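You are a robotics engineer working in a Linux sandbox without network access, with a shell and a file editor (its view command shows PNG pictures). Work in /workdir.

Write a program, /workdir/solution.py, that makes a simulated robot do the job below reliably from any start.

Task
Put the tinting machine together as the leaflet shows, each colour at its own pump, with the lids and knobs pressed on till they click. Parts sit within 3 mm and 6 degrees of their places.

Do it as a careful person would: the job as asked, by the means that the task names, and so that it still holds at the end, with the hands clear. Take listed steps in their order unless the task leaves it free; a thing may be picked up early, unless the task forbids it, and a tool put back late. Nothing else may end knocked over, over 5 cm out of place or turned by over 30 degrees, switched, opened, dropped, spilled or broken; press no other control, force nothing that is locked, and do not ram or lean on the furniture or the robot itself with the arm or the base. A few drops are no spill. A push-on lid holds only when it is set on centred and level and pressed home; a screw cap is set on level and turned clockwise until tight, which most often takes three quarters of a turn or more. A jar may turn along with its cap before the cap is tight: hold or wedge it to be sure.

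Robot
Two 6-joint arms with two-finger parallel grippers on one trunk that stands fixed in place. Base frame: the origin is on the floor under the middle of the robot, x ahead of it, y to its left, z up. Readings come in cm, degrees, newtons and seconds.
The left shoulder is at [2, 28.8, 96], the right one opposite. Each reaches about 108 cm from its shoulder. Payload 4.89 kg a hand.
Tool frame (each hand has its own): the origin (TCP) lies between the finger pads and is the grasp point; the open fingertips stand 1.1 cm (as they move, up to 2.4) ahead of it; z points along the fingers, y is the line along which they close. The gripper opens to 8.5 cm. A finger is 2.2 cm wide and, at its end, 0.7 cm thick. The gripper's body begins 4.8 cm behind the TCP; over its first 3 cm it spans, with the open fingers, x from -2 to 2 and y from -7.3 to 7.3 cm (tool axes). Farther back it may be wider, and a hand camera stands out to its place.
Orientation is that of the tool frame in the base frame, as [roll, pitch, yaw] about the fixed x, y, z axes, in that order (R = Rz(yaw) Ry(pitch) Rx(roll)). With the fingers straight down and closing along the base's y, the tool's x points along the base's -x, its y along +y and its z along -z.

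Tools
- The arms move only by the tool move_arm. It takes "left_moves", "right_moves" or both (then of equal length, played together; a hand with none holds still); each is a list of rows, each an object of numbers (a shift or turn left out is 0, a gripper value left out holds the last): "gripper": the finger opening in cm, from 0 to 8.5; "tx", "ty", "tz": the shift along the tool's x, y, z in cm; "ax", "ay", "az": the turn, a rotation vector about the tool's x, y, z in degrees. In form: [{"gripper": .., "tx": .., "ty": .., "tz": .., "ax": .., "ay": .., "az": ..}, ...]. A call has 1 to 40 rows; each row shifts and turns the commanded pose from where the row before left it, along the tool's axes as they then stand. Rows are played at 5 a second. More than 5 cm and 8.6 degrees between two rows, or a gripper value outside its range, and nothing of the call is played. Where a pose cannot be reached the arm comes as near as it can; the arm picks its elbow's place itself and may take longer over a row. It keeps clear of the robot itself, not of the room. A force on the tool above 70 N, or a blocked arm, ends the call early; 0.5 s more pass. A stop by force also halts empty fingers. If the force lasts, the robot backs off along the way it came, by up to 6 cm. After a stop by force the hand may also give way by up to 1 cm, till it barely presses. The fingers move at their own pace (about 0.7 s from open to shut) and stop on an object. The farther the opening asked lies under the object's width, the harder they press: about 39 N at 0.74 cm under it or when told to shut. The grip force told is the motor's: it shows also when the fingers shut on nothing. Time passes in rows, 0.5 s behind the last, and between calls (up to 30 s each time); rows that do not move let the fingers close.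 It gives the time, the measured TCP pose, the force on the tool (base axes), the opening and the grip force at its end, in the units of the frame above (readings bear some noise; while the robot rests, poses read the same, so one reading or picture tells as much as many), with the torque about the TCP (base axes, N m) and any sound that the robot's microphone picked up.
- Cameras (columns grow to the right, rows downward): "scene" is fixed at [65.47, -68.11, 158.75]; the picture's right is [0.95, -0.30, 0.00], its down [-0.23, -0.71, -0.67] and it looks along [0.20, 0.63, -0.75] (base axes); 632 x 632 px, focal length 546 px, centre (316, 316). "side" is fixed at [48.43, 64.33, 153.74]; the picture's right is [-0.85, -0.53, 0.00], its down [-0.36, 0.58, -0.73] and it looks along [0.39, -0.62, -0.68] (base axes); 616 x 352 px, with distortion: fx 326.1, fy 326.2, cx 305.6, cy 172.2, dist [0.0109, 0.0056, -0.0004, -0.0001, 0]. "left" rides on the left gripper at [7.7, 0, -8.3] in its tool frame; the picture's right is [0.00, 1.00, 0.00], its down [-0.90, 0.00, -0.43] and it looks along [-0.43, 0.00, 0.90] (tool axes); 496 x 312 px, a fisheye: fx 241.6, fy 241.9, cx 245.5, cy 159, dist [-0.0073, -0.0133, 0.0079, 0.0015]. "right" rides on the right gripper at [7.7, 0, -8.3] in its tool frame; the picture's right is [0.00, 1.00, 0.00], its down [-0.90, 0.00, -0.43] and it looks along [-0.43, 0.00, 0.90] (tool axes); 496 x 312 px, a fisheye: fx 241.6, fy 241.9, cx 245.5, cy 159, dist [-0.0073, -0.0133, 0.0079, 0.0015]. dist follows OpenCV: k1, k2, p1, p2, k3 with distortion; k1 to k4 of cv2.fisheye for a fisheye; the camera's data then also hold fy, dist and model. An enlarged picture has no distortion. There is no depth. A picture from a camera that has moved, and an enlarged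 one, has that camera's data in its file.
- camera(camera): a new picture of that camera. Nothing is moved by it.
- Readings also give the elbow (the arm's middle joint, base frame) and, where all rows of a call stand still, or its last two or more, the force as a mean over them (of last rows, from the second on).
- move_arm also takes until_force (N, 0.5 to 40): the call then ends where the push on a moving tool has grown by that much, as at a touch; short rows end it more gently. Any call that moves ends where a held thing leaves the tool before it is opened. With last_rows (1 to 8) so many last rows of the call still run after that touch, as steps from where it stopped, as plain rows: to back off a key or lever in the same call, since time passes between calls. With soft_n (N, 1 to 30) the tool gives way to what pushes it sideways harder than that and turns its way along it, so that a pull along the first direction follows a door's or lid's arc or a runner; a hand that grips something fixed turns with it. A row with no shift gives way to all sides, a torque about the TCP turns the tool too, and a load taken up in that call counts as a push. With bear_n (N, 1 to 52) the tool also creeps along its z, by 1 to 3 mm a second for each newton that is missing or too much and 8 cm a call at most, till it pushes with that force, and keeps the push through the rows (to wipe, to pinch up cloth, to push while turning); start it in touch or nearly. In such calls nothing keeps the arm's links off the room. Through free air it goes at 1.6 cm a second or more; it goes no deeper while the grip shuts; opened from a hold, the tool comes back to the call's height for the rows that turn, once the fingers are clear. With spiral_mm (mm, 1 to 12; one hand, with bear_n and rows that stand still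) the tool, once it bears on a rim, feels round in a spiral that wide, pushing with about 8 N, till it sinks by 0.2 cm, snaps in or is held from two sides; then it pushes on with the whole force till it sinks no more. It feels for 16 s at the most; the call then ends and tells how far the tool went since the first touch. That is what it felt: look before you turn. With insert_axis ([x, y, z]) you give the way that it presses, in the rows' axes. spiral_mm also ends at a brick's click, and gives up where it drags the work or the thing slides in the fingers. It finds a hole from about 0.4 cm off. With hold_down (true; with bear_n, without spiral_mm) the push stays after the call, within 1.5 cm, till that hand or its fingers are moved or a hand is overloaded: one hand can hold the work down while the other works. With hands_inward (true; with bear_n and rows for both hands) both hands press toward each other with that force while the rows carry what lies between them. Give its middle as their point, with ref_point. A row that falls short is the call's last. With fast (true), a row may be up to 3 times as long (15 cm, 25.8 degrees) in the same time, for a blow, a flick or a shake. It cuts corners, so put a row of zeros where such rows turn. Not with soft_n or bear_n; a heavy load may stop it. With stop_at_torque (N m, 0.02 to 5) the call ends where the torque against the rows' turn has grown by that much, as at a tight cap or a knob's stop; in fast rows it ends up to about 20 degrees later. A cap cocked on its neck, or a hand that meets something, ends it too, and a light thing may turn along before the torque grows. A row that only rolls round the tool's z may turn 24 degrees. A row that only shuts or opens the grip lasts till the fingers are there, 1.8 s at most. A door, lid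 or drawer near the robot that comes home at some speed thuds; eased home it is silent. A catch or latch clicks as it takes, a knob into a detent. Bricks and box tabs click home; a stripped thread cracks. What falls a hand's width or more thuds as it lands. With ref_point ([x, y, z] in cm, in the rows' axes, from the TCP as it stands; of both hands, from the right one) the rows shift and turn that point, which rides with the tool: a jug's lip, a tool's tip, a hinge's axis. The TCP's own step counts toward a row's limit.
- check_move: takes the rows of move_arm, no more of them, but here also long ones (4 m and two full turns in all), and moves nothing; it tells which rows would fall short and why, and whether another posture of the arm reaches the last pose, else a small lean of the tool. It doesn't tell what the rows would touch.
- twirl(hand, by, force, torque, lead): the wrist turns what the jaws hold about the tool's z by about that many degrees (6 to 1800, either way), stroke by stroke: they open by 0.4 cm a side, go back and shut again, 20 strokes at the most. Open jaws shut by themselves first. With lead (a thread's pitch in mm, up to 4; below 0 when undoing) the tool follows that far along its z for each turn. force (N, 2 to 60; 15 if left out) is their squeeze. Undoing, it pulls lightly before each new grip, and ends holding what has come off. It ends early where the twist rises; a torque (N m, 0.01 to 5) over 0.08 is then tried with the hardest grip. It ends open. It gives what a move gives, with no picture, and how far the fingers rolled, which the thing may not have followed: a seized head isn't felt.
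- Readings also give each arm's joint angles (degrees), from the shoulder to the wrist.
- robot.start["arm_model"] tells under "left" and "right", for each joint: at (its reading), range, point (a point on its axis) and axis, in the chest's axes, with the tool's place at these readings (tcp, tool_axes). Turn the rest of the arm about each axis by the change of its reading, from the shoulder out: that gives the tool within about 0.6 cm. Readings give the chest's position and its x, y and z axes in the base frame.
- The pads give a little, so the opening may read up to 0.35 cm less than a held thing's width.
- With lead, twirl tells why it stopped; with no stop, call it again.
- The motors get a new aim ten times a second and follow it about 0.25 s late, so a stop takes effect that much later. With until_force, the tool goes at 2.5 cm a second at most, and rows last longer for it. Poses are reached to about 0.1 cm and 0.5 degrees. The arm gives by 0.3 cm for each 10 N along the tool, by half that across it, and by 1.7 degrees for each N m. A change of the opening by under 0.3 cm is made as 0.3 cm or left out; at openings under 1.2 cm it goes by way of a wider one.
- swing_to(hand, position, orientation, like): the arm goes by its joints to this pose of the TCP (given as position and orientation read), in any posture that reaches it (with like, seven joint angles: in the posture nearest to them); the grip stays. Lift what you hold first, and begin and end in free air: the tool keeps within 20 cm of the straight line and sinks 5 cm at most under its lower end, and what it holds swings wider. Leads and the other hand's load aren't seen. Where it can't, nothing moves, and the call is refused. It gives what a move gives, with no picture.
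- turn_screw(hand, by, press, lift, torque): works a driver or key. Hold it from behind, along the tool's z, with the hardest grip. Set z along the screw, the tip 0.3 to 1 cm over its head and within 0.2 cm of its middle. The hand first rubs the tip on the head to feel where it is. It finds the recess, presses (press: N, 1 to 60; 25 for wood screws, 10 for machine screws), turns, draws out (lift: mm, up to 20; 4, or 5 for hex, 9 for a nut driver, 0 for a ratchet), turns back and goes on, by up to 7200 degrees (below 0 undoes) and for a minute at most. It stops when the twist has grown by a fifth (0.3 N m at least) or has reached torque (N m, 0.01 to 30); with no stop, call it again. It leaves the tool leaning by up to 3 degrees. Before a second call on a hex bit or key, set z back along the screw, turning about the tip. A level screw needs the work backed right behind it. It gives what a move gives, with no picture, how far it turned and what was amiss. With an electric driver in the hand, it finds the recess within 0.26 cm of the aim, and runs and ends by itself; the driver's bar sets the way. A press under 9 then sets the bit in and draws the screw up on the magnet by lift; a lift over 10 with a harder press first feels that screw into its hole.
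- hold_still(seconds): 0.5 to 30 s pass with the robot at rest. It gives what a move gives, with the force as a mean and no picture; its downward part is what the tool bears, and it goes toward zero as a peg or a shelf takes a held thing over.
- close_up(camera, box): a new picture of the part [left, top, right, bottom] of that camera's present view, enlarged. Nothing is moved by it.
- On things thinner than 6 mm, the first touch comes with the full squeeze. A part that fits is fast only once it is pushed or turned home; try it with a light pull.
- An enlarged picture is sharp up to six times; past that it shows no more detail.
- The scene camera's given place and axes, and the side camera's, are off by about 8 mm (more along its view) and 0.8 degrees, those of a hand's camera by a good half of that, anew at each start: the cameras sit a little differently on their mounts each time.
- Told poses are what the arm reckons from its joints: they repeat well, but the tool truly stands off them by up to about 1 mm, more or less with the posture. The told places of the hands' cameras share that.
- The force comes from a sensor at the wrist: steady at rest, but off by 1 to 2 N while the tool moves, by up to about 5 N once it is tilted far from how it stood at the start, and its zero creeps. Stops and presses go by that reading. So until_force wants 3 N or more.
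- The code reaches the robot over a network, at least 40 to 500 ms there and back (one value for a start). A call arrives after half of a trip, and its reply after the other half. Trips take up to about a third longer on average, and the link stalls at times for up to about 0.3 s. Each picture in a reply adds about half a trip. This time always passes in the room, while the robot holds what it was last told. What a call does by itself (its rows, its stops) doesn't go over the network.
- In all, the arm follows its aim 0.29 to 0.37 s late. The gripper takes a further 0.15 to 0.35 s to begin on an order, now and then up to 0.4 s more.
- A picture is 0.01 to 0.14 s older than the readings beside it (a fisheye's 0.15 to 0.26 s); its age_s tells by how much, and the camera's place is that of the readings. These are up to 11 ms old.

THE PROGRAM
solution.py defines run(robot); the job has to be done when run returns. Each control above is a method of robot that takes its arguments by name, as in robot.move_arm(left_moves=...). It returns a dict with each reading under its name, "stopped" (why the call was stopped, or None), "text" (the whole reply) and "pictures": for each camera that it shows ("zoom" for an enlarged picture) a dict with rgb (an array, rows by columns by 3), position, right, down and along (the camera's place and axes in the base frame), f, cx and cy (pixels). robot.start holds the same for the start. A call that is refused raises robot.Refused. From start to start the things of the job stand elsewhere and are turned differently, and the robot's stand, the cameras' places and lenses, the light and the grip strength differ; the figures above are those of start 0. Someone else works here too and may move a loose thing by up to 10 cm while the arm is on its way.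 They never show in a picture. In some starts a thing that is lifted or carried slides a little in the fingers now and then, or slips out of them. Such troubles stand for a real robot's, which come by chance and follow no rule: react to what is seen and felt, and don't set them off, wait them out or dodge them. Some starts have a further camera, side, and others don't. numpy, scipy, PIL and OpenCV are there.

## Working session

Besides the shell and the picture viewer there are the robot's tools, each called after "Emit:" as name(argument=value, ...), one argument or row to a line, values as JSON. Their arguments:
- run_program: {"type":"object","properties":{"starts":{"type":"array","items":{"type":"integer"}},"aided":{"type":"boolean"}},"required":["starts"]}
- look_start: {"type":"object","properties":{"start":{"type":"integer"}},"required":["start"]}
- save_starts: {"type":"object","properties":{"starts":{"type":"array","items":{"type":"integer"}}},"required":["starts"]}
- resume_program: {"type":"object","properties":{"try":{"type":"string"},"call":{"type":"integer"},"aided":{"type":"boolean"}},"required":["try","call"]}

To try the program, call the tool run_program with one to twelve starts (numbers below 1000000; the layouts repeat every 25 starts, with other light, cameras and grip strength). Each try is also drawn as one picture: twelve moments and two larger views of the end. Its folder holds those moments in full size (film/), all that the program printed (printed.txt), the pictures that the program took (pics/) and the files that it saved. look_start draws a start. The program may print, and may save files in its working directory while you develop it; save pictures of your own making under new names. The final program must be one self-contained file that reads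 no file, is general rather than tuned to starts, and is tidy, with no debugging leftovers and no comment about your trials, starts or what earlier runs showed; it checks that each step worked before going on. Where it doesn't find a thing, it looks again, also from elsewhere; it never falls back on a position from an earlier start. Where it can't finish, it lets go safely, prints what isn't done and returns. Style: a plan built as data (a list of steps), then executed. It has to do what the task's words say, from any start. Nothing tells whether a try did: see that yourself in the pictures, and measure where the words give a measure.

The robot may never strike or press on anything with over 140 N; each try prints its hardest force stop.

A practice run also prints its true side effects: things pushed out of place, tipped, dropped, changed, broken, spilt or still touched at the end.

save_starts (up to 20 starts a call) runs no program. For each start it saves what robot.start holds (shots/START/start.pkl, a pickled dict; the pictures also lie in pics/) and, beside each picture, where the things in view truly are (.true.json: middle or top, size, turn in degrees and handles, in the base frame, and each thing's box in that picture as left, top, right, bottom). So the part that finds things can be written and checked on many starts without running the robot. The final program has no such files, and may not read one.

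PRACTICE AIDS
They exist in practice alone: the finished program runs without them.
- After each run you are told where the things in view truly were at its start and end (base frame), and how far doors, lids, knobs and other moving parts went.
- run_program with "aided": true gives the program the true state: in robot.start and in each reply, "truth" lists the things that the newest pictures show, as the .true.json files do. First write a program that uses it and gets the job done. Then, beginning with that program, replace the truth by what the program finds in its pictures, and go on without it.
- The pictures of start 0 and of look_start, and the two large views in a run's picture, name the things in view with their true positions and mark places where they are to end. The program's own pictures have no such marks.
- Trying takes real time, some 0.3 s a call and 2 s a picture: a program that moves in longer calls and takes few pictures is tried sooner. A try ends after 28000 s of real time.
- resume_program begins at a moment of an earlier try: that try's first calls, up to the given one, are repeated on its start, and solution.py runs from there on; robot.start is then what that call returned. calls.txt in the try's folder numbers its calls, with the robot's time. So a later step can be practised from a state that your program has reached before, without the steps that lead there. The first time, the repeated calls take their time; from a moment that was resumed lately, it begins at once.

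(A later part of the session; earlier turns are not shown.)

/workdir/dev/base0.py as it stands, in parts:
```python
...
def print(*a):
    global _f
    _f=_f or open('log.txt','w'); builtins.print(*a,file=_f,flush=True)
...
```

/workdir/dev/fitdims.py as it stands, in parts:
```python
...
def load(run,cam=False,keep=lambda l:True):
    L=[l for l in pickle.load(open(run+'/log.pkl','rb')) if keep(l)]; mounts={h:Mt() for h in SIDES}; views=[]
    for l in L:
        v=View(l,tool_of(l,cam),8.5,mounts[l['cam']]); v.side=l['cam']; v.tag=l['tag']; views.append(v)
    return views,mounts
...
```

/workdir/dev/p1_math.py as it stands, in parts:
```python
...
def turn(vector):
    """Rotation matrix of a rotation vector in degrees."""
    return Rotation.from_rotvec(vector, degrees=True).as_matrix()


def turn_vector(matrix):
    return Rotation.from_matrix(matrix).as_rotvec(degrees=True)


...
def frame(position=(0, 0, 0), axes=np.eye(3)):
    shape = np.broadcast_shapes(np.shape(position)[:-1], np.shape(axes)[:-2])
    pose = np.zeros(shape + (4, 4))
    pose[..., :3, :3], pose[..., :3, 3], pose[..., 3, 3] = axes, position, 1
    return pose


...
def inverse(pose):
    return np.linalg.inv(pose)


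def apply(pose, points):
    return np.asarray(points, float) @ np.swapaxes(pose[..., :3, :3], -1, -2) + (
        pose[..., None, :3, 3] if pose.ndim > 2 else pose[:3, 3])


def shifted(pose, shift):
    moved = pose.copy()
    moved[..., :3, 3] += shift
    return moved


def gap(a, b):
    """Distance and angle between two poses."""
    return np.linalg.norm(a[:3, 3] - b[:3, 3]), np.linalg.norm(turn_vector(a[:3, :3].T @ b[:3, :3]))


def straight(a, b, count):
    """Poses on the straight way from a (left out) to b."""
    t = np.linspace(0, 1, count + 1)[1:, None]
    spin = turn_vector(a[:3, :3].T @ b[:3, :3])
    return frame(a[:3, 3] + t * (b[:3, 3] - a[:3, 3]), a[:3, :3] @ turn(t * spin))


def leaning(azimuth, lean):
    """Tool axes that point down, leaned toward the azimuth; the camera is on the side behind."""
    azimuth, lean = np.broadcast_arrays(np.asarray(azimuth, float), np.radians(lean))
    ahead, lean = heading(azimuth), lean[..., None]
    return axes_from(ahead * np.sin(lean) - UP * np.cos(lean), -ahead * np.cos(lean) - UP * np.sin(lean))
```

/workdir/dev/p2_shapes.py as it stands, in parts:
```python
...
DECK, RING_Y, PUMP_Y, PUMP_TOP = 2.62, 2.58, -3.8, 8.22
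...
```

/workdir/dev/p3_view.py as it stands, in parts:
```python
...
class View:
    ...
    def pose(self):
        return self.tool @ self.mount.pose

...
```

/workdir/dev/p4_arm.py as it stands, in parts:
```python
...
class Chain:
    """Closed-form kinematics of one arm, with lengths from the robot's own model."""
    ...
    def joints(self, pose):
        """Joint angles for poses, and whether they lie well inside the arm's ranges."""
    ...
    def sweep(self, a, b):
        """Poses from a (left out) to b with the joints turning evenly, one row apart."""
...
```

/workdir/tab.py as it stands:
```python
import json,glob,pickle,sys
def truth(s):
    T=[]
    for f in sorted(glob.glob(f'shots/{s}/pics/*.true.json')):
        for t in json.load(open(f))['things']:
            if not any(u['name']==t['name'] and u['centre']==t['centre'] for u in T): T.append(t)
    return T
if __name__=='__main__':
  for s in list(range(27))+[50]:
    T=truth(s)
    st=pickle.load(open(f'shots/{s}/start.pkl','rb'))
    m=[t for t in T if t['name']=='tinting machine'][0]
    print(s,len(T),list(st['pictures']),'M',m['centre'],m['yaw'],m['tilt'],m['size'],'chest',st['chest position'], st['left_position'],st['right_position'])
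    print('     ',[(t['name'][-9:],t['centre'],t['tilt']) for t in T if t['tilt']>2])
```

View /workdir/pics/m1.png

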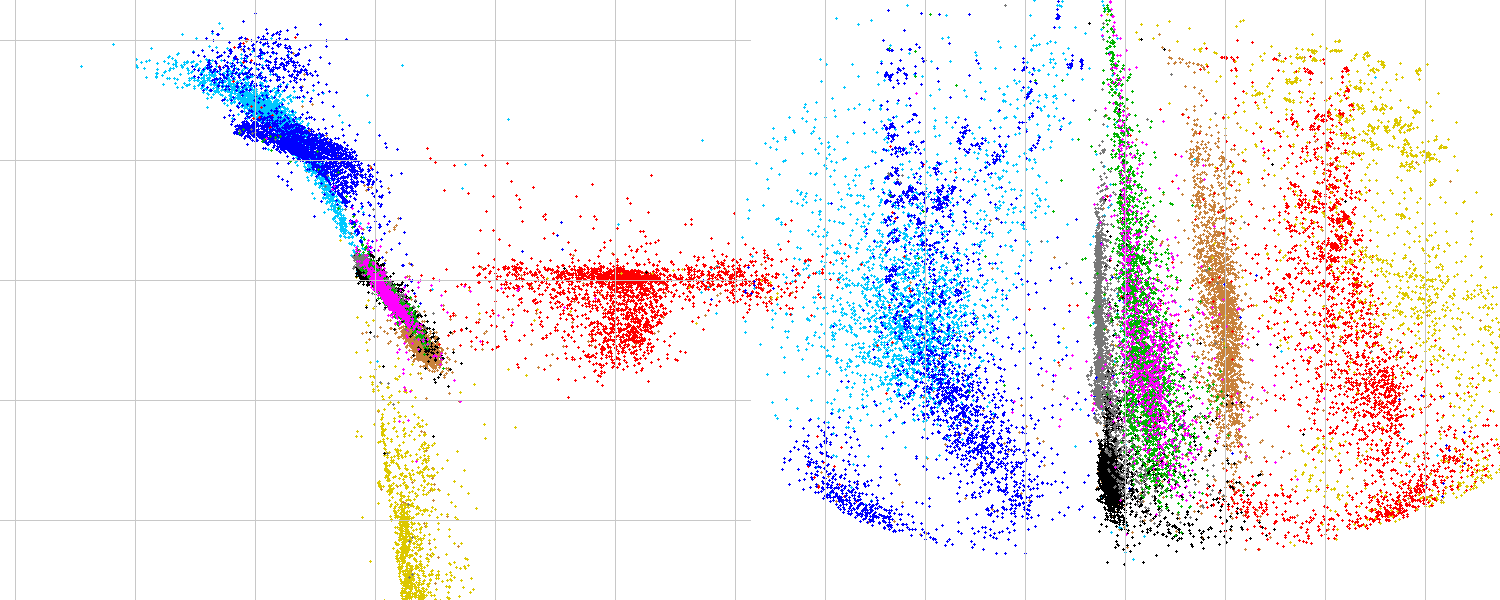

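```bash
cd /workdir; cat lm.py; cat dev/base0.py; cat dev/dims.py | head -30; ls runs; ls dev; python -c "
from tab import truth
for t in truth(8): print({k:v for k,v in t.items() if k!='box'})"
```

```text
import sys,pickle,numpy as np,cv2
from PIL import Image
def sheet(ims,out,cols,scale=1.0,labels=None):
    ims=[cv2.resize(np.ascontiguousarray(i),None,fx=scale,fy=scale,interpolation=cv2.INTER_AREA if scale<1 else cv2.INTER_CUBIC) for i in ims]
    h=max(i.shape[0] for i in ims);w=max(i.shape[1] for i in ims);rows=(len(ims)+cols-1)//cols
    M=np.zeros((h*rows,w*cols,3),np.uint8)
    for k,i in enumerate(ims):
        if labels is not None: cv2.putText(i,str(labels[k]),(4,14),0,.5,(0,255,0),1)
        M[k//cols*h:k//cols*h+i.shape[0],k%cols*w:k%cols*w+i.shape[1]]=i
    Image.fromarray(M).save(out)
if __name__=='__main__':
    L=pickle.load(open(sys.argv[1]+'/log.pkl','rb')); idx=[int(a) for a in sys.argv[4:]]
    sheet([L[i]['rgb'] for i in idx],'pics/m1.png',int(sys.argv[2]),float(sys.argv[3]),[f"{i} {L[i]['tag']}" for i in idx])
import numpy as np, pickle, time, builtins
_f=None
def print(*a):
    global _f
    _f=_f or open('log.txt','w'); builtins.print(*a,file=_f,flush=True)
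from scipy.spatial.transform import Rotation as Rot
def pose(r,h):
    T=np.eye(4); T[:3,:3]=Rot.from_euler('xyz',r[h+'_orientation'],degrees=True).as_matrix(); T[:3,3]=r[h+'_position']; return T
def mk(p,yaw=0,pitch=0,roll=0):
    T=np.eye(4); T[:3,:3]=Rot.from_euler('z',yaw,degrees=True).as_matrix()@np.diag([-1,1,-1.])@Rot.from_euler('YX',[pitch,roll],degrees=True).as_matrix(); T[:3,3]=p; return T
class B:
    def __init__(s,robot): s.robot=robot; s.r=robot.start; s.log=[]; s.grip={}
    def rows(s,A,Bb,step=4.5,turn=8.):
        rv=Rot.from_matrix(A[:3,:3].T@Bb[:3,:3]).as_rotvec(); d=Bb[:3,3]-A[:3,3]
        n=int(max(1,np.ceil(np.linalg.norm(d)/step),np.ceil(np.degrees(np.linalg.norm(rv))/turn)))
        out=[];R=A[:3,:3]
        for k in range(n):
            t=R.T@d/n; a=np.degrees(rv)/n
            out.append(dict(tx=t[0],ty=t[1],tz=t[2],ax=a[0],ay=a[1],az=a[2])); R=R@Rot.from_rotvec(rv/n).as_matrix()
        return [{k:float(v) for k,v in o.items()} for o in out]
    def call(s,h,rows,**kw):
        s.r=s.robot.move_arm(**{h+'_moves':rows},**kw); return s.r
    def go(s,h,T,step=4.5,quiet=False,**kw):
        rows=s.rows(pose(s.r,h),T,step)
        for i in range(0,len(rows),40): s.call(h,rows[i:i+40],**kw)
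        P=pose(s.r,h)
        if not quiet: print('go',h,np.round(T[:3,3],2),'err',np.round(P[:3,3]-T[:3,3],2),np.round(np.degrees(Rot.from_matrix(T[:3,:3].T@P[:3,:3]).as_rotvec()),2),s.r['stopped'],'F',s.r[h+'_contact_force'],'t',s.r['clock'])
    def jaw(s,h,w):
        s.call(h,[{'gripper':w}]); print('jaw',w,s.r[h+'_gripper_width'],s.r[h+'_grasp_force'],s.r['clock'])
    def pic(s,cam,box=None,tag=''):
        r=s.robot.camera(camera=cam) if box is None else s.robot.close_up(camera=cam,box=box)
        p=r['pictures'][cam if box is None else 'zoom']
        s.log.append(dict(p,cam=cam,tag=tag,read={k:v for k,v in s.r.items() if k not in('pictures','text')},truth=r.get('truth')))
        return p
    def save(s): pickle.dump(s.log,open('log.pkl','wb'))

    def zoom(s,h,p,rad,tag=''):
        T=pose(s.r,h); c=T[:3,3]+T[:3,:3]@[7.7,0,-8.33]
        ax=np.array([[0,1,0],[-.9023,0,-.4311],[-.4311,0,.9023]])@T[:3,:3].T
        q=ax@(np.array(p)-c); r=np.hypot(q[0],q[1]); th=np.arctan2(r,q[2])
        uv=np.array([245.5,159])+241.6*th*q[:2]/r; w=241.6*rad/np.linalg.norm(q)
        box=[int(max(0,uv[0]-w)),int(max(0,uv[1]-w)),int(min(496,uv[0]+w)),int(min(312,uv[1]+w))]
        try: return s.pic(h,box,tag)
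        except s.robot.Refused as e: print('refused',box,e)
    def still(s): s.r=s.robot.hold_still(seconds=0.5)
def canister(d,c):
    return Shape([Lathe([(0,0,c),(d['r0'],0,c),(2.6,d['z0'],c),(2.6,d['z1'],c),(d['r1'],7.6,c),(d['r2'],7.6,c),(d['r3'],d['z3'],c),(d['r3'],d['zf'],c),(0,d['zf'],c)])])
def lid(d,c='black'):
    return Shape([Lathe([(d['rh'],d['zi'],c),(2.65,d['zi'],c),(2.65,0,c),(d['R'],0,c),(d['R'],d['z1'],c),(d['r1'],d['z2'],c),(d['r2'],d['z2'],c),(d['r3'],d['H'],c),(d['rh'],d['H'],c),(d['rh'],d['zi'],c)])])
def knob(d,c='grey'):
    return Shape([Lathe([(0,1.2,c),(d['rh'],1.2,c),(d['rh'],d['zh'],c),(d['rc'],0,c),(d['rn'],0,c),(d['rn'],d['zn'],c),(1.3,d['z1'],c),(1.3,d['z2'],c),(d['rt'],1.8,c),(0,1.8,c)])])
def plunger(d,c):
    w='white';r=d['r']
    return Shape([Lathe([(0,0,w),(d['r0'],0,w),(r,d['z0'],w),(r,d['a'],'black'),(r,d['b'],w),(r,d['c'],'black'),(r,d['d'],w),(r,d['zh'],c),(d['R'],d['zh'],c),(d['R'],d['z1'],c),(d['rt'],6.6,c),(0,6.6,c)])])
def paddle(d,c='white'):
    R=d['R']
    o=[(-d['r0'],0),(d['r0'],0),(R,d['z0']),(R,d['z1']),(0,d['z2']),(-R,d['z1']),(-R,d['z0'])]
    return Shape([Lathe([(0,0,c),(d['r'],0,c),(d['r'],d['z3'],c),(d['rt'],9.7,c),(0,9.7,c)])]+[Prism(o,d['t'],c,frame(axes=turn([0,0,a]))) for a in (0,90)])
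def machine(d,c=None):
    H=d['H'];s=[box((-d['L'],d['L']),(-d['W'],d['W']),(.3,H),'white',False)]
    for x,c in zip((-d['p'],0,d['p']),COLOURS):
        k='black';st='steel'
        s.append(Lathe([(2.9,0,k),(d['ro'],0,k),(d['ro'],d['h1'],k),(d['r1'],d['h'],k),(d['r2'],d['h'],k),(d['ri'],d['h2'],k),(d['ri'],0,k),(2.9,0,k)],(x,d['yr'],H)))
        s.append(Lathe([(0,0,st),(d['rf'],0,st),(d['rf'],d['zf'],st),(d['rp'],d['zf2'],st),(d['rp'],d['b0'],c),(d['rp'],d['b1'],st),(d['rp'],d['T'],st),(d['rc'],d['T'],st),(d['rb'],d['T']-d['dc'],k),(d['rb'],1,k),(0,1,k)],(x,d['yp'],H)))
        s.append(Lathe([(0,0,'white'),(d['rd'],0,c),(0,0.03,c)],(x+d['xd'],d['yd'],H)))
        s.append(box((x-.3,x+.3),(-7.4,d['yp']),(H+.3,H+1.7)))
        s.append(box((x-.4,x+.4),(d['yp'],d['yr']-3),(H,H+.8)))
    return Shape(s,1.2)
D=dict(canister=dict(r0=2.48,z0=.2,z1=7.3,r1=2.48,r2=2.4,r3=2.3,z3=7.45,zf=.3),
 lid=dict(rh=.5,zi=.9,R=2.95,z1=1.1,r1=2.85,z2=1.2,r2=.9,r3=.8,H=1.5),
 knob=dict(rh=.45,zh=.1,rc=.53,rn=.8,zn=.45,z1=.6,z2=1.62,rt=1.15),
 plunger=dict(r=.625,r0=.5,z0=.15,a=.5,b=.7,c=1.1,d=1.3,zh=5,R=1.2,z1=6.25,rt=1.0),
 paddle=dict(R=2.2,r0=2.0,z0=.3,z1=3.9,z2=5.15,r=.42,z3=9.35,rt=.27,t=.13),
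 machine=dict(H=2.4,L=14,W=6.2,p=9,ri=2.68,ro=3.1,h1=1.2,h=1.3,r1=3.0,r2=2.83,h2=1.1,yr=2.2,rf=1.4,zf=.3,zf2=.45,rp=1.1,b0=3.8,b1=5.0,T=5.8,rc=.76,rb=.65,dc=.14,yp=-4,rd=.9,xd=2.9,yd=-4))

003_start3
004_start3
005_start19
006_start0
006_start4
007_start10
007_start12
007_start14
007_start15
007_start18
007_start19
007_start2
007_start24
007_start29
007_start38
007_start6
007_start9
base0.py
cols.pkl
dims.py
fitdims.py
p1_math.py
p2_shapes.py
p3_view.py
p4_arm.py
survey0.py
t2.py
t3.py
t4.py
t_ik.py
{'name': 'tinting machine', 'centre': [76.6, 2.0, 85.0], 'size': [28.0, 13.6, 8.2], 'yaw': -90.0, 'tilt': 0, 'foot_top_z': [80.9, 89.1]}
{'name': 'red canister', 'centre': [83.3, 30.8, 84.7], 'size': [5.2, 5.2, 7.6], 'yaw': 84.0, 'tilt': 0, 'foot_top_z': [80.9, 88.5]}
{'name': 'stirring paddle', 'centre': [87.1, -18.3, 85.7], 'size': [4.4, 4.4, 9.7], 'yaw': 179.0, 'tilt': 0, 'foot_top_z': [80.9, 90.6]}
{'name': 'red plunger', 'centre': [66.1, -18.2, 84.2], 'size': [2.4, 2.4, 6.6], 'yaw': -163.0, 'tilt': 0, 'foot_top_z': [80.9, 87.5]}
{'name': 'yellow canister', 'centre': [85.9, 40.4, 84.7], 'size': [5.2, 5.2, 7.6], 'yaw': -29.0, 'tilt': 0, 'foot_top_z': [80.9, 88.5]}
{'name': 'stirring paddle', 'centre': [83.4, -26.0, 85.7], 'size': [4.4, 4.4, 9.7], 'yaw': -45.0, 'tilt': 0, 'foot_top_z': [80.9, 90.6]}
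{'name': 'yellow plunger', 'centre': [77.0, -36.8, 84.2], 'size': [2.4, 2.4, 6.6], 'yaw': 173.0, 'tilt': 0, 'foot_top_z': [80.9, 87.5]}
{'name': 'blue canister', 'centre': [86.3, 21.5, 84.7], 'size': [5.2, 5.2, 7.6], 'yaw': 54.0, 'tilt': 0, 'foot_top_z': [80.9, 88.5]}
{'name': 'stirring paddle', 'centre': [87.3, -37.8, 85.7], 'size': [4.4, 4.4, 9.7], 'yaw': 11.0, 'tilt': 0, 'foot_top_z': [80.9, 90.6]}
{'name': 'blue plunger', 'centre': [66.3, 12.0, 84.2], 'size': [2.4, 2.4, 6.6], 'yaw': -14.0, 'tilt': 0, 'foot_top_z': [80.9, 87.5]}
{'name': 'canister lid', 'centre': [71.8, 38.4, 81.6], 'size': [5.9, 5.9, 1.5], 'yaw': -90.0, 'tilt': 0, 'foot_top_z': [80.9, 82.4]}
{'name': 'grey stirrer knob', 'centre': [72.2, -18.7, 81.8], 'size': [2.6, 2.6, 1.8], 'yaw': 122.0, 'tilt': 0, 'foot_top_z': [80.9, 82.7]}
{'name': 'canister lid', 'centre': [71.8, 29.6, 81.6], 'size': [5.9, 5.9, 1.5], 'yaw': -90.0, 'tilt': 0, 'foot_top_z': [80.9, 82.4]}
{'name': 'grey stirrer knob', 'centre': [72.7, -26.4, 81.8], 'size': [2.6, 2.6, 1.8], 'yaw': -53.0, 'tilt': 0, 'foot_top_z': [80.9, 82.7]}
{'name': 'canister lid', 'centre': [67.6, 20.5, 81.6], 'size': [5.9, 5.9, 1.5], 'yaw': -92.0, 'tilt': 0, 'foot_top_z': [80.9, 82.4]}
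{'name': 'grey stirrer knob', 'centre': [68.1, -34.7, 81.8], 'size': [2.6, 2.6, 1.8], 'yaw': 81.0, 'tilt': 0, 'foot_top_z': [80.9, 82.7]}
```

```bash
cd /workdir; cat > dev/exp_base.py <<'EOF'
import pickle,time,builtins
_f=open('log.txt','w')
def print(*a): builtins.print(*a,file=_f,flush=True)
np.set_printoptions(precision=2,suppress=True,linewidth=200)
MOUNT=frame([7.7,0,-8.3],np.array([[0,1,0],[-.9023,0,-.4311],[-.4311,0,.9023]]).T)
LOG=[]
class H:
    def __init__(s,robot,side):
        s.robot,s.side,s.chain=robot,side,Chain(robot.start,side); s.note(robot.start)
    def note(s,r):
        s.r=r; s.pose=frame(r[s.side+'_position'],Rotation.from_euler('xyz',r[s.side+'_orientation'],degrees=True).as_matrix())
        s.w=r[s.side+'_gripper_width']; s.F=np.array(r[s.side+'_contact_force'])
    def play(s,poses,rest=2,grip=None,**kw):
        P=np.concatenate([s.pose[None],poses]); st=inverse(P[:-1])@P[1:]
        rows=[dict(zip(('tx','ty','tz','ax','ay','az'),map(float,np.r_[t[:3,3],turn_vector(t[:3,:3])]))) for t in st]
        rows+=[{} for _ in range(rest)]
        if grip is not None: rows[0]['gripper']=grip
        for i in range(0,len(rows),40): s.note(s.robot.move_arm(**{s.side+'_moves':rows[i:i+40]},**kw))
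    def rows(s,rows,**kw): s.note(s.robot.move_arm(**{s.side+'_moves':rows},**kw))
    def say(s,tag,text=False):
        print(tag,s.side,'t',s.r['clock'],'p',s.pose[:3,3],'w',s.w,'gf',s.r[s.side+'_grasp_force'],'F',s.F,'M',s.r[s.side+'_moment'],'stop',s.r['stopped'],[k for k in s.r if k not in s.robot.start])
        if text: print('   TEXT',s.r['text'][:900].replace('\n',' | '))
    def go(s,T,**kw): s.play(s.chain.sweep(s.pose,T),**kw)
    def line(s,T,step=2.,**kw): s.play(straight(s.pose,T,max(1,int(np.ceil(gap(s.pose,T)[0]/step)),int(np.ceil(gap(s.pose,T)[1]/7)))),**kw)
    def jaw(s,w): s.rows([{'gripper':w}])
    def zoom(s,p,half,tag=''):
        q=apply(inverse(s.pose@MOUNT),p); r=np.hypot(q[0],q[1]); uv=np.array([245.5,159])+241.6*np.arctan2(r,q[2])*q[:2]/r; w=241.6*np.radians(half)
        box=[int(max(0,uv[0]-w)),int(max(0,uv[1]-w)),int(min(496,uv[0]+w)),int(min(312,uv[1]+w))]
        r=s.robot.close_up(camera=s.side,box=box); pic=r['pictures']['zoom']
        LOG.append(dict(pic,cam=s.side,tool=s.pose.copy(),box=box,width=s.w,tag=tag,truth=r.get('truth'))); pickle.dump(LOG,open('log.pkl','wb'))
        return r.get('truth')
def find(T,name,near=None):
    c=[t for t in T if name in t['name']]
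    if near is not None: c.sort(key=lambda t:np.linalg.norm(np.array(t['centre'][:2])-near[:2]))
    return c[0] if c else None
EOF
cat > dev/exp1.py <<'EOF'
def run(robot):
    l,r=H(robot,'left'),H(robot,'right'); T=robot.start['truth']
    m=find(T,'machine'); R=turn([0,0,m['yaw']]); M=frame(np.array(m['centre'])+R@[0,.6,-4.1],R)
    ring=apply(M,[-9,RING_Y,DECK]); pump=apply(M,[-9,PUMP_Y,PUMP_TOP]); A=leaning(0,0)
    def pick(h,name,dz,w,near=None,A=A):
        t=find(T,name,near); p=np.array(t['centre']); p[2]=t['foot_top_z'][0]+dz
        h.go(frame([p[0],p[1],108],A),grip=min(8.5,w+2.5)); h.line(frame(p+[0,0,7],A)); h.zoom(p,28,'hover '+name); h.line(frame(p,A)); h.say('at '+name)
        h.zoom(p,32,'at '+name)
        h.jaw(0); h.say('shut',True); h.line(frame([p[0],p[1],108],A)); h.say('lifted'); h.zoom(apply(h.pose,[0,0,dz/2]),32,'held '+name)
    def show(h,p,name):
        tr=h.zoom(p,30,'after '+name); print('  truth',[ (t['name'],t['centre'],t['tilt'],t['foot_top_z']) for t in tr if np.linalg.norm(np.array(t['centre'][:2])-p[:2])<3])
    def put(h,p,dz,w,name,clear,press=None,A=A):
        h.go(frame([p[0],p[1],108],A)); h.line(frame(p+[0,0,dz+clear],A)); h.say('over'); h.zoom(p+[0,0,clear],32,'over '+name)
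        h.line(frame(p+[0,0,dz-1],A),step=.4,until_force=5,rest=0); h.say('touch',True); print('   foot z - target',h.pose[2,3]-dz-p[2])
        h.rows([{}]*3); h.say('still')
        for f in press or []:
            h.rows([{}]*8,bear_n=f); h.say('bear %g'%f,True); print('   foot z - target',h.pose[2,3]-dz-p[2])
        h.jaw(w+1.5); h.say('open'); h.line(shifted(h.pose,[0,0,8])); show(h,p+[0,0,3],name); h.line(frame([p[0],p[1],108],A))
    r.go(frame([45,-45,112],A))
    pick(l,'red canister',6.6,5.2); put(l,ring,6.6,5.2,'canister',2.,[10])
    l.go(frame([45,50,112],A))
    pick(r,'paddle',9.2,.76); put(r,ring+[0,0,.3],9.2,.76,'paddle',8.,[8])
    r.go(frame([45,-45,112],A))
    pick(l,'lid',2.2,5.9); put(l,ring+[0,0,6.7],2.2,5.9,'lid',4.,[10,20,30])
    l.go(frame([45,50,112],A))
    pick(r,'knob',2.8,2.6); put(r,ring+[0,0,8.6],2.8,2.6,'knob',2.,[10,20,30])
    pick(r,'red plunger',7.2,2.4); put(r,pump-[0,0,5],7.2,2.4,'plunger',5.7,[10,20,30])
    r.go(frame([45,-45,112],A))
EOF
cat dev/p1_math.py dev/p2_shapes.py dev/p3_view.py dev/p4_arm.py dev/exp_base.py dev/exp1.py > solution.py
```

```text
(no output)
```

Emit:
run_program(
  starts=[8],
  aided=true,
)

```text
start 8: the program crashed; ended at 51 s after 29 calls; force stops 0; side effects: tm paddle0 is still touched; picture: runs/008_start8/film.png
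truly, at the start (base frame, cm): tinting machine middle [76.6, 2.0, 85.0], turned -90.0 degrees; red canister middle [83.3, 30.8, 84.7], turned 84.0 degrees; stirring paddle middle [87.1, -18.3, 85.7], turned 179.0 degrees; red plunger middle [66.1, -18.2, 84.2], turned -163.0 degrees; yellow canister middle [85.9, 40.4, 84.7], turned -29.0 degrees; stirring paddle middle [83.4, -26.0, 85.7], turned -45.0 degrees; yellow plunger middle [77.0, -36.8, 84.2], turned 173.0 degrees; blue canister middle [86.3, 21.5, 84.7], turned 54.0 degrees; stirring paddle middle [87.3, -37.8, 85.7], turned 11.0 degrees; blue plunger middle [66.3, 12.0, 84.2], turned -14.0 degrees; canister lid middle [71.8, 38.4, 81.6], turned -90.0 degrees; grey stirrer knob middle [72.2, -18.7, 81.8], turned 122.0 degrees; canister lid middle [71.8, 29.6, 81.6], turned -90.0 degrees; grey stirrer knob middle [72.7, -26.4, 81.8], turned -53.0 degrees; canister lid middle [67.6, 20.5, 81.6], turned -92.0 degrees; grey stirrer knob middle [68.1, -34.7, 81.8], turned 81.0 degrees
truly, at the end (base frame, cm): tinting machine middle [76.6, 2.0, 85.0], turned -90.0 degrees; red canister middle [79.9, 11.0, 87.3], turned 84.0 degrees; stirring paddle middle [87.1, -18.3, 103.7], turned 179.0 degrees; red plunger middle [66.1, -18.2, 84.2], turned -163.0 degrees; yellow canister middle [85.9, 40.4, 84.7], turned -29.0 degrees; stirring paddle middle [83.4, -26.0, 85.7], turned -45.0 degrees; yellow plunger middle [77.0, -36.8, 84.2], turned 173.0 degrees; blue canister middle [86.3, 21.5, 84.7], turned 54.0 degrees; stirring paddle middle [87.3, -37.8, 85.7], turned 11.0 degrees; blue plunger middle [66.3, 12.0, 84.2], turned -14.0 degrees; canister lid middle [71.8, 38.4, 81.6], turned -90.0 degrees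; grey stirrer knob middle [72.2, -18.7, 81.8], turned 122.0 degrees; canister lid middle [71.8, 29.6, 81.6], turned -90.0 degrees; grey stirrer knob middle [72.7, -26.4, 81.8], turned -53.0 degrees; canister lid middle [67.6, 20.5, 81.6], turned -92.0 degrees; grey stirrer knob middle [68.1, -34.7, 81.8], turned 81.0 degrees
Traceback (most recent call last):
  File "solution.py", line 605, in run
    pick(r,'paddle',9.2,.76); put(r,ring+[0,0,.3],9.2,.76,'paddle',8.,[8])
                              ~~~^^^^^^^^^^^^^^^^^^^^^^^^^^^^^^^^^^^^^^^^^
  File "solution.py", line 596, in put
    h.go(frame([p[0],p[1],108],A)); h.line(frame(p+[0,0,dz+clear],A)); h.say('over'); h.zoom(p+[0,0,clear],32,'over '+name)
    ~~~~^^^^^^^^^^^^^^^^^^^^^^^^^^
  File "solution.py", line 571, in go
    def go(s,T,**kw): s.play(s.chain.sweep(s.pose,T),**kw)
                      ~~~~~~^^^^^^^^^^^^^^^^^^^^^^^^^^^^^^
  File "solution.py", line 566, in play
    for i in range(0,len(rows),40): s.note(s.robot.move_arm(**{s.side+'_moves':rows[i:i+40]},**kw))
                                           ~~~~~~~~~~~~~~~~^^^^^^^^^^^^^^^^^^^^^^^^^^^^^^^^^^^^^^^
Refused: row 7 steps farther than a row can; nothing moved
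```

```bash
cd /workdir; cat runs/008_start8/log.txt | cut -c1-1000
```

```text
at red canister left t 9.5 p [83.26 30.76 87.48] w 7.72 gf 0.0 F [ 0.3  0.3 -0.2] M [-0.03, 0.04, -0.01] stop None ['left_mean force', 'right_mean force', "left joints allow a turn about the tool's z of"]
shut left t 11.9 p [83.26 30.76 87.52] w 5.16 gf 44.0 F [0.1 0.3 0.1] M [-0.03, 0.02, -0.02] stop None ['left_mean force', 'right_mean force', "left joints allow a turn about the tool's z of"]
   TEXT clock: 11.9 | left_position: [83.26, 30.76, 87.52] | left_orientation: [-180.0, 0.0, -180.0] | left_contact_force: [0.1, 0.3, 0.1] | left_mean force: [0.16, 0.3, 0.02] | left_moment: [-0.03, 0.02, -0.02] | left_gripper_width: 5.16 | left_grasp_force: 44.0 | left_joint angles: [-1.6, 45.5, 0.0, 65.5, 111.1, 90.0, -1.6] | left_elbow: [36.29, 42.19, 125.8] | right_position: [45.02, -44.96, 111.99] | right_orientation: [180.0, 0.0, -180.0] | right_contact_force: [0.4, 0.7, 0.9] | right_mean force: [0.37, 0.65, 0.85] | right_moment: [-0.07, 0.05, 0.01] | right_gripper_width: 8.53 | right_grasp_force: 0.0 | right_joint angles: [-24.4, -17.0, 0.0, 107.7, 90.6, 90.0, -24.4] | right_elbow: [-5.0, -36.19, 136.6] | left joints allow a turn about the tool's z of: [170.0, -170.0] | chest position: [0.0, 0.01, 95.99] | chest axes: [[1.0, 0.0, 0.0], [0.0, 1.0, 0.0], [0.0, 0.0, 1.0]]
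lifted left t 15.3 p [ 83.2   30.79 107.86] w 5.16 gf 44.2 F [ 0.3  0.5 -0.5] M [-0.07, 0.04, -0.01] stop None ['left_mean force', 'right_mean force', "left joints allow a turn about the tool's z of"]
over left t 20.4 p [79.83 10.95 92.18] w 5.16 gf 43.7 F [ 0.2  0.6 -0.6] M [-0.08, 0.02, 0.01] stop None ['left_mean force', 'right_mean force', "left joints allow a turn about the tool's z of"]
touch left t 22.7 p [79.8  10.95 90.12] w 5.16 gf 44.3 F [0.4 0.6 1.2] M [-0.08, 0.03, 0.0] stop stopped in row 8 (left hand): the force on the tool changed by as much as was asked; the commanded pose now lies on the row's line, as far along as the tool got ["left joints allow a turn about the tool's z of", 'stopped in row 8 (left hand)']
   TEXT clock: 22.7 | left_position: [79.8, 10.95, 90.12] | left_orientation: [-180.0, 0.1, -180.0] | left_contact_force: [0.4, 0.6, 1.2] | left_moment: [-0.08, 0.03, 0.0] | left_gripper_width: 5.16 | left_grasp_force: 44.3 | left_joint angles: [13.2, 47.2, 0.0, 58.5, 105.8, 90.0, 13.2] | left_elbow: [36.19, 34.2, 124.89] | right_position: [45.01, -44.94, 112.0] | right_orientation: [180.0, 0.0, -180.0] | right_contact_force: [0.3, 0.5, 0.5] | right_moment: [-0.07, 0.04, 0.02] | right_gripper_width: 8.53 | right_grasp_force: 0.1 | right_joint angles: [-24.3, -17.0, 0.0, 107.7, 90.6, 90.0, -24.4] | right_elbow: [-5.0, -36.19, 136.6] | left joints allow a turn about the tool's z of: [180.0, -160.0] | chest position: [0.0, 0.01, 95.99] | chest axes: [[1.0, 0.0, 0.0], [0.0, 1.0, 0.0], [0.0, 0.0, 1.0]] | stopped in row 8 (left hand): the force on the tool changed by as much as was asked; the commanded pose now lies on the row's line, as fa
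   foot z - target 0.0
still left t 24.1 p [79.8  10.95 90.12] w 5.16 gf 44.4 F [0.3 1.1 0.5] M [-0.12, 0.03, -0.01] stop None ['left_mean force', 'right_mean force', "left joints allow a turn about the tool's z of"]
bear 10 left t 26.5 p [79.8  10.95 90.11] w 5.16 gf 44.9 F [-1.2  1.5  9.5] M [-0.09, 0.15, -0.01] stop None ['left_mean force', 'right_mean force', "left joints allow a turn about the tool's z of"]
   TEXT clock: 26.5 | left_position: [79.8, 10.95, 90.11] | left_orientation: [-180.0, 0.1, -180.0] | left_contact_force: [-1.2, 1.5, 9.5] | left_mean force: [-1.12, 1.42, 8.46] | left_moment: [-0.09, 0.15, -0.01] | left_gripper_width: 5.16 | left_grasp_force: 44.9 | left_joint angles: [13.2, 47.2, 0.0, 58.5, 105.8, 90.0, 13.2] | left_elbow: [36.19, 34.2, 124.89] | right_position: [44.99, -44.94, 112.01] | right_orientation: [180.0, 0.0, -180.0] | right_contact_force: [0.2, 0.6, 0.6] | right_mean force: [0.14, 0.59, 0.65] | right_moment: [-0.07, 0.02, 0.02] | right_gripper_width: 8.53 | right_grasp_force: 0.1 | right_joint angles: [-24.3, -17.0, 0.0, 107.7, 90.6, 90.0, -24.4] | right_elbow: [-5.0, -36.19, 136.6] | left joints allow a turn about the tool's z of: [180.0, -160.0] | chest position: [-0.02, 0.01, 95.99] | chest axes: [[1.0, 0.0, 0.0003], [0.0, 1.0, 0.0], [-0.0003, 0.0, 1.0]]
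   foot z - target -0.010000000000005116
open left t 28.3 p [79.8  10.95 90.11] w 6.75 gf 0.1 F [0.4 0.8 0.2] M [-0.12, 0.07, -0.01] stop None ['left_mean force', 'right_mean force', "left joints allow a turn about the tool's z of"]
  truth [('red canister', [79.9, 11.0, 87.3], 0, [83.5, 91.1])]
at paddle right t 45.9 p [ 87.11 -18.35  90.09] w 3.27 gf 0.1 F [-0.7 -0.5  1.5] M [0.07, -0.14, 0.01] stop None ['left_mean force', 'right_mean force', "right joints allow a turn about the tool's z of"]
shut right t 47.7 p [ 87.11 -18.34  90.08] w 0.81 gf 45.0 F [-0.6 -0.3  1.2] M [0.05, -0.12, 0.02] stop None ['left_mean force', 'right_mean force', "right joints allow a turn about the tool's z of"]
   TEXT clock: 47.7 | left_position: [45.04, 50.01, 112.14] | left_orientation: [-180.0, -0.3, -180.0] | left_contact_force: [1.1, 0.7, 0.0] | left_mean force: [1.11, 0.81, 0.12] | left_moment: [-0.08, 0.16, 0.0] | left_gripper_width: 6.75 | left_grasp_force: 0.1 | left_joint angles: [-31.1, -15.8, 0.0, 106.5, 90.5, 90.2, -31.1] | left_elbow: [-3.49, 35.41, 136.89] | right_position: [87.11, -18.34, 90.08] | right_orientation: [-179.9, -0.5, -179.6] | right_contact_force: [-0.6, -0.3, 1.2] | right_mean force: [-0.58, -0.31, 1.27] | right_moment: [0.05, -0.12, 0.02] | right_gripper_width: 0.81 | right_grasp_force: 45.0 | right_joint angles: [7.2, 55.2, 0.0, 43.5, 98.2, 90.1, 6.7] | right_elbow: [40.51, -37.0, 120.31] | right joints allow a turn about the tool's z of: [160.0, -180.0] | chest position: [0.0, 0.01, 95.99] | chest axes: [[1.0, 0.0, 0.0], [0.0, 1.0, 0.0], [0.0, 0.0, 1.0]]
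lifted right t 50.6 p [ 87.02 -18.32 107.97] w 0.81 gf 44.7 F [0.3 1.1 1.2] M [-0.14, 0.02, 0.01] stop None ['left_mean force', 'right_mean force', "right joints allow a turn about the tool's z of"]
```

```bash
cd /workdir; python - <<'EOF'
import re
s=open('dev/exp1.py').read()
s=s.replace('[-9,','[0,').replace('red ','yellow ').replace('108','103')
open('dev/exp1.py','w').write(s)
s=open('dev/exp_base.py').read()
s=s.replace("""[k for k in s.r if k not in s.robot.start])""","""'')""").replace("""print('   TEXT',s.r['text'][:900].replace('\\n',' | '))""","""print('   TEXT',[x for x in s.r['text'].split('\\n') if not x.startswith(('left_','right_','chest','clock','left joints','right joints'))],[k for k in s.r if not k.startswith(('left','right','chest','clock'))])""").replace("'stop',s.r['stopped']","'stop',(s.r['stopped'] or '')[:60]")
open('dev/exp_base.py','w').write(s)
EOF
cat dev/p1_math.py dev/p2_shapes.py dev/p3_view.py dev/p4_arm.py dev/exp_base.py dev/exp1.py > solution.py
cat > /tmp/r.py <<'EOF'
import pickle
for f in ('p1_math','p4_arm'): exec(open(f'dev/{f}.py').read())
st=pickle.load(open('shots/8/start.pkl','rb')); c=Chain(st,'right'); print(c.limits, c.upper,c.fore,c.wrist,c.tool,c.offsets)
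r=np.arange(40,115,.5)
for lean in (0,10,20,30,45,60,75,90):
    print(lean,[ (z,float(r[c.joints(frame(np.c_[6+r,-42+0*r,z+0*r],leaning(0,lean)))[1]].max())) for z in (82,86,90,94,98,102,106,110)])
EOF
python /tmp/r.py
```

```text
[[-163.  163.]
 [ -88.  105.]
 [  18.  157.]
 [ -59.  266.]
 [  25.  155.]
 [-168.  168.]] 42.50101914663812 39.200161084958744 10.004057000000003 24.204829477852947 [13.797091  0.696286  0.699792 13.401356]
0 [(82, 91.0), (86, 90.0), (90, 89.5), (94, 88.5), (98, 87.0), (102, 85.5), (106, 84.0), (110, 82.0)]
10 [(82, 95.0), (86, 94.5), (90, 94.0), (94, 93.0), (98, 92.0), (102, 90.5), (106, 89.0), (110, 87.0)]
20 [(82, 99.0), (86, 98.5), (90, 98.0), (94, 97.5), (98, 96.5), (102, 95.0), (106, 93.5), (110, 92.0)]
30 [(82, 102.0), (86, 102.0), (90, 101.5), (94, 101.0), (98, 100.0), (102, 99.0), (106, 98.0), (110, 96.5)]
45 [(82, 105.5), (86, 105.5), (90, 105.5), (94, 105.5), (98, 105.0), (102, 104.0), (106, 103.0), (110, 102.0)]
60 [(82, 107.0), (86, 107.0), (90, 107.5), (94, 107.5), (98, 107.5), (102, 107.0), (106, 106.5), (110, 105.5)]
75 [(82, 105.5), (86, 106.5), (90, 107.0), (94, 107.5), (98, 107.5), (102, 107.5), (106, 107.0), (110, 107.0)]
90 [(82, 102.0), (86, 103.5), (90, 104.0), (94, 105.0), (98, 105.5), (102, 105.5), (106, 106.0), (110, 105.5)]
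```

Emit:
run_program(
  starts=[8],
  aided=true,
)

```text
start 8: the program ran to its end; ended at 189 s after 101 calls; force stops 0; side effects: none; picture: runs/009_start8/film.png
truly, at the start (base frame, cm): tinting machine middle [76.6, 2.0, 85.0], turned -90.0 degrees; red canister middle [83.3, 30.8, 84.7], turned 84.0 degrees; stirring paddle middle [87.1, -18.3, 85.7], turned 179.0 degrees; red plunger middle [66.1, -18.2, 84.2], turned -163.0 degrees; yellow canister middle [85.9, 40.4, 84.7], turned -29.0 degrees; stirring paddle middle [83.4, -26.0, 85.7], turned -45.0 degrees; yellow plunger middle [77.0, -36.8, 84.2], turned 173.0 degrees; blue canister middle [86.3, 21.5, 84.7], turned 54.0 degrees; stirring paddle middle [87.3, -37.8, 85.7], turned 11.0 degrees; blue plunger middle [66.3, 12.0, 84.2], turned -14.0 degrees; canister lid middle [71.8, 38.4, 81.6], turned -90.0 degrees; grey stirrer knob middle [72.2, -18.7, 81.8], turned 122.0 degrees; canister lid middle [71.8, 29.6, 81.6], turned -90.0 degrees; grey stirrer knob middle [72.7, -26.4, 81.8], turned -53.0 degrees; canister lid middle [67.6, 20.5, 81.6], turned -92.0 degrees; grey stirrer knob middle [68.1, -34.7, 81.8], turned 81.0 degrees
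truly, at the end (base frame, cm): tinting machine middle [76.6, 2.0, 85.0], turned -90.0 degrees; red canister middle [83.3, 30.8, 84.7], turned 84.0 degrees; stirring paddle middle [79.9, 2.0, 88.7], turned -180.0 degrees; red plunger middle [66.1, -18.2, 84.2], turned -163.0 degrees; yellow canister middle [79.9, 2.0, 87.3], turned -29.0 degrees; stirring paddle middle [83.4, -26.0, 85.7], turned -45.0 degrees; yellow plunger middle [73.4, 2.0, 87.4], turned 173.0 degrees; blue canister middle [86.3, 21.5, 84.7], turned 54.0 degrees; stirring paddle middle [87.3, -37.8, 85.7], turned 11.0 degrees; blue plunger middle [66.3, 12.0, 84.2], turned -14.0 degrees; canister lid middle [79.9, 2.0, 91.1], turned -90.0 degrees; grey stirrer knob middle [79.9, 2.0, 93.5], turned 123.0 degrees; canister lid middle [71.8, 29.6, 81.6], turned -90.0 degrees; grey stirrer knob middle [72.7, -26.4, 81.8], turned -53.0 degrees; canister lid middle [67.6, 20.5, 81.6], turned -92.0 degrees; grey stirrer knob middle [68.1, -34.7, 81.8], turned 81.0 degrees
```

```bash
cd /workdir; grep -v "TEXT \[\] \['stopped', 'text', 'pictures'" runs/009_start8/log.txt | cut -c1-420 | sed -n '10,200p' | grep -v "^lifted\|^still"
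```

```text
bear 10 left t 26.3 p [79.77  1.97 90.19] w 5.16 gf 45.4 F [-0.5  0.9  9.2] M [-0.02, 0.15, -0.01] stop  
   TEXT [] ['stopped', 'text', 'truth', 'pictures']
   foot z - target 0.06999999999999318
open left t 28.3 p [79.78  1.97 90.19] w 6.75 gf 0.1 F [0.8 0.4 0.3] M [-0.04, 0.12, 0.0] stop  
  truth [('yellow canister', [79.8, 2.0, 87.3], 0, [83.5, 91.1])]
at paddle right t 45.2 p [ 87.06 -18.25  90.12] w 3.27 gf 0.1 F [0.1 0.2 1.3] M [-0.01, -0.01, 0.02] stop  
shut right t 46.9 p [ 87.06 -18.26  90.14] w 0.81 gf 44.9 F [0.  0.7 1. ] M [-0.11, -0.02, 0.04] stop  
   TEXT [] ['stopped', 'text', 'truth', 'pictures']
over right t 53.4 p [ 79.73   1.97 101.04] w 0.81 gf 45.2 F [0.4 1.3 1.2] M [-0.17, 0.04, 0.0] stop  
touch right t 58.9 p [79.78  1.98 93.1 ] w 0.81 gf 45.1 F [0.8 0.7 1.2] M [-0.11, 0.03, 0.01] stop stopped in row 23 (right hand): the force on the tool change 
   TEXT ["stopped in row 23 (right hand): the force on the tool changed by as much as was asked; the commanded pose now lies on the row's line, as far along as the tool got"] ['stopped', 'text', 'stopped in row 23 (right hand)', 'truth', 'pictures']
   foot z - target 0.07999999999998408
bear 8 right t 62.6 p [79.77  1.99 93.09] w 0.81 gf 44.9 F [-0.1  0.5  7.9] M [-0.15, 0.09, 0.02] stop  
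   TEXT [] ['stopped', 'text', 'truth', 'pictures']
   foot z - target 0.06999999999999318
open right t 64.4 p [79.77  1.99 93.1 ] w 2.24 gf 0.0 F [0.7 0.6 0.8] M [-0.1, 0.05, 0.01] stop  
  truth [('stirring paddle', [79.8, 2.0, 88.7], 0, [83.9, 93.6]), ('yellow canister', [79.8, 2.0, 87.3], 0, [83.5, 91.1])]
at lid left t 80.6 p [71.81 38.4  83.11] w 8.45 gf 0.1 F [0.9 0.7 0.1] M [-0.07, 0.14, 0.0] stop  
shut left t 83.0 p [71.81 38.4  83.12] w 5.91 gf 44.4 F [0.3 0.7 0.4] M [-0.07, 0.06, -0.01] stop  
   TEXT [] ['stopped', 'text', 'truth', 'pictures']
over left t 91.6 p [79.82  2.   96.41] w 5.91 gf 44.3 F [ 0.6  0.2 -0.4] M [-0.01, 0.09, 0.02] stop  
touch left t 94.8 p [79.85  1.97 92.74] w 5.91 gf 44.3 F [0.1 0.6 0.8] M [-0.08, 0.05, -0.01] stop stopped in row 12 (left hand): the force on the tool changed 
   TEXT ["stopped in row 12 (left hand): the force on the tool changed by as much as was asked; the commanded pose now lies on the row's line, as far along as the tool got"] ['stopped', 'text', 'stopped in row 12 (left hand)', 'truth', 'pictures']
   foot z - target 0.31999999999997897
bear 10 left t 98.5 p [79.87  1.98 92.71] w 5.91 gf 44.8 F [-0.4  0.2 10.2] M [-0.16, 0.07, 0.0] stop  
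   TEXT [] ['stopped', 'text', 'truth', 'pictures']
   foot z - target 0.28999999999997783
bear 20 left t 100.9 p [79.86  1.97 92.69] w 5.91 gf 44.9 F [ 0.6  0.7 20.5] M [-0.11, 0.04, 0.01] stop  
   TEXT [] ['stopped', 'text', 'truth', 'pictures']
   foot z - target 0.2699999999999818
bear 30 left t 103.3 p [79.87  1.97 91.92] w 5.91 gf 43.8 F [-0.1  0.9 25.1] M [-0.08, 0.05, -0.01] stop  
   TEXT ['heard: snap'] ['stopped', 'text', 'heard', 'truth', 'pictures']
   foot z - target -0.5000000000000142
open left t 105.3 p [79.9   1.99 91.88] w 7.4 gf 0.1 F [0.4 0.8 0.2] M [-0.13, 0.06, 0.0] stop  
  truth [('stirring paddle', [79.9, 2.0, 88.7], 0, [83.9, 93.6]), ('yellow canister', [79.9, 2.0, 87.3], 0, [83.5, 91.1]), ('canister lid', [79.9, 2.0, 91.1], 0, [90.4, 91.9])]
at knob right t 122.3 p [ 72.19 -18.72  83.67] w 5.13 gf 0.1 F [0.3 0.6 1.4] M [-0.06, 0.03, -0.01] stop  
shut right t 124.1 p [ 72.19 -18.72  83.68] w 2.59 gf 44.2 F [0.7 1.1 1.5] M [-0.14, 0.09, -0.01] stop  
   TEXT [] ['stopped', 'text', 'truth', 'pictures']
over right t 131.8 p [79.79  2.02 96.92] w 2.59 gf 44.7 F [0.3 0.1 2. ] M [0.02, -0.01, 0.01] stop  
touch right t 134.0 p [79.83  2.06 95.41] w 2.59 gf 44.3 F [1.  0.6 2.5] M [-0.07, 0.15, 0.02] stop stopped in row 7 (right hand): the force on the tool changed 
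   TEXT ["stopped in row 7 (right hand): the force on the tool changed by as much as was asked; the commanded pose now lies on the row's line, as far along as the tool got"] ['stopped', 'text', 'stopped in row 7 (right hand)', 'truth', 'pictures']
   foot z - target 0.4899999999999949
bear 10 right t 137.8 p [79.82  2.06 95.36] w 2.59 gf 44.6 F [ 0.4  0.5 11. ] M [-0.03, 0.09, 0.01] stop  
   TEXT [] ['stopped', 'text', 'truth', 'pictures']
   foot z - target 0.4399999999999977
bear 20 right t 140.1 p [79.86  2.02 95.24] w 2.59 gf 45.0 F [ 0.   0.5 19.5] M [0.02, 0.14, 0.02] stop  
   TEXT ['heard: snap'] ['stopped', 'text', 'heard', 'truth', 'pictures']
   foot z - target 0.3199999999999932
bear 30 right t 142.5 p [79.88  2.02 95.02] w 2.59 gf 44.8 F [ 0.3  0.9 28.2] M [-0.18, 0.06, 0.0] stop  
   TEXT [] ['stopped', 'text', 'truth', 'pictures']
   foot z - target 0.09999999999999432
open right t 144.7 p [79.91  2.02 95.07] w 4.16 gf 0.0 F [0.4 1.  0.9] M [-0.13, 0.03, -0.01] stop  
  truth [('stirring paddle', [79.9, 2.0, 88.7], 0, [83.9, 93.6]), ('yellow canister', [79.9, 2.0, 87.3], 0, [83.5, 91.1]), ('canister lid', [79.9, 2.0, 91.1], 0, [90.4, 91.9]), ('grey stirrer knob', [79.9, 2.0, 93.5], 0, [92.6, 94.4])]
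at yellow plunger right t 155.8 p [ 76.99 -36.83  88.11] w 4.97 gf 0.1 F [0.3 0.5 1.4] M [-0.04, 0.02, 0.01] stop  
shut right t 157.6 p [ 76.98 -36.84  88.14] w 2.35 gf 45.2 F [ 0.7 -0.2  2.4] M [0.01, 0.02, 0.02] stop  
   TEXT [] ['stopped', 'text', 'truth', 'pictures']
over right t 165.6 p [73.34  1.97 97.04] w 2.35 gf 44.5 F [-0.3  0.6  0.7] M [-0.05, -0.09, 0.0] stop  
touch right t 169.8 p [73.42  1.99 91.34] w 2.35 gf 45.1 F [-0.5  0.2  2.2] M [-0.02, -0.06, 0.01] stop stopped in row 17 (right hand): the force on the tool change 
   TEXT ["stopped in row 17 (right hand): the force on the tool changed by as much as was asked; the commanded pose now lies on the row's line, as far along as the tool got"] ['stopped', 'text', 'stopped in row 17 (right hand)', 'truth', 'pictures']
   foot z - target 0.01999999999999602
bear 10 right t 173.6 p [73.42  1.99 91.33] w 2.35 gf 45.1 F [-1.4 -0.5 10.4] M [-0.12, 0.01, 0.0] stop  
   TEXT [] ['stopped', 'text', 'truth', 'pictures']
   foot z - target 0.009999999999990905
bear 20 right t 175.9 p [73.43  2.   91.33] w 2.35 gf 44.3 F [-2.9 -1.7 19.7] M [-0.13, 0.07, 0.01] stop  
   TEXT [] ['stopped', 'text', 'truth', 'pictures']
   foot z - target 0.009999999999990905
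bear 30 right t 178.3 p [73.43  2.   91.32] w 2.35 gf 44.9 F [-4.7 -2.5 30.9] M [-0.14, 0.08, 0.03] stop  
   TEXT [] ['stopped', 'text', 'truth', 'pictures']
   foot z - target -1.4210854715202004e-14
open right t 180.8 p [73.44  2.01 91.32] w 3.92 gf 0.0 F [-0.1  0.5  1.3] M [-0.05, -0.04, 0.02] stop  
  truth [('yellow plunger', [73.4, 2.0, 87.4], 0, [84.1, 90.7])]
```

```bash
cd /workdir; python lm.py runs/009_start8 5 0.66 $(seq 0 24)
```

```text
(no output)
```

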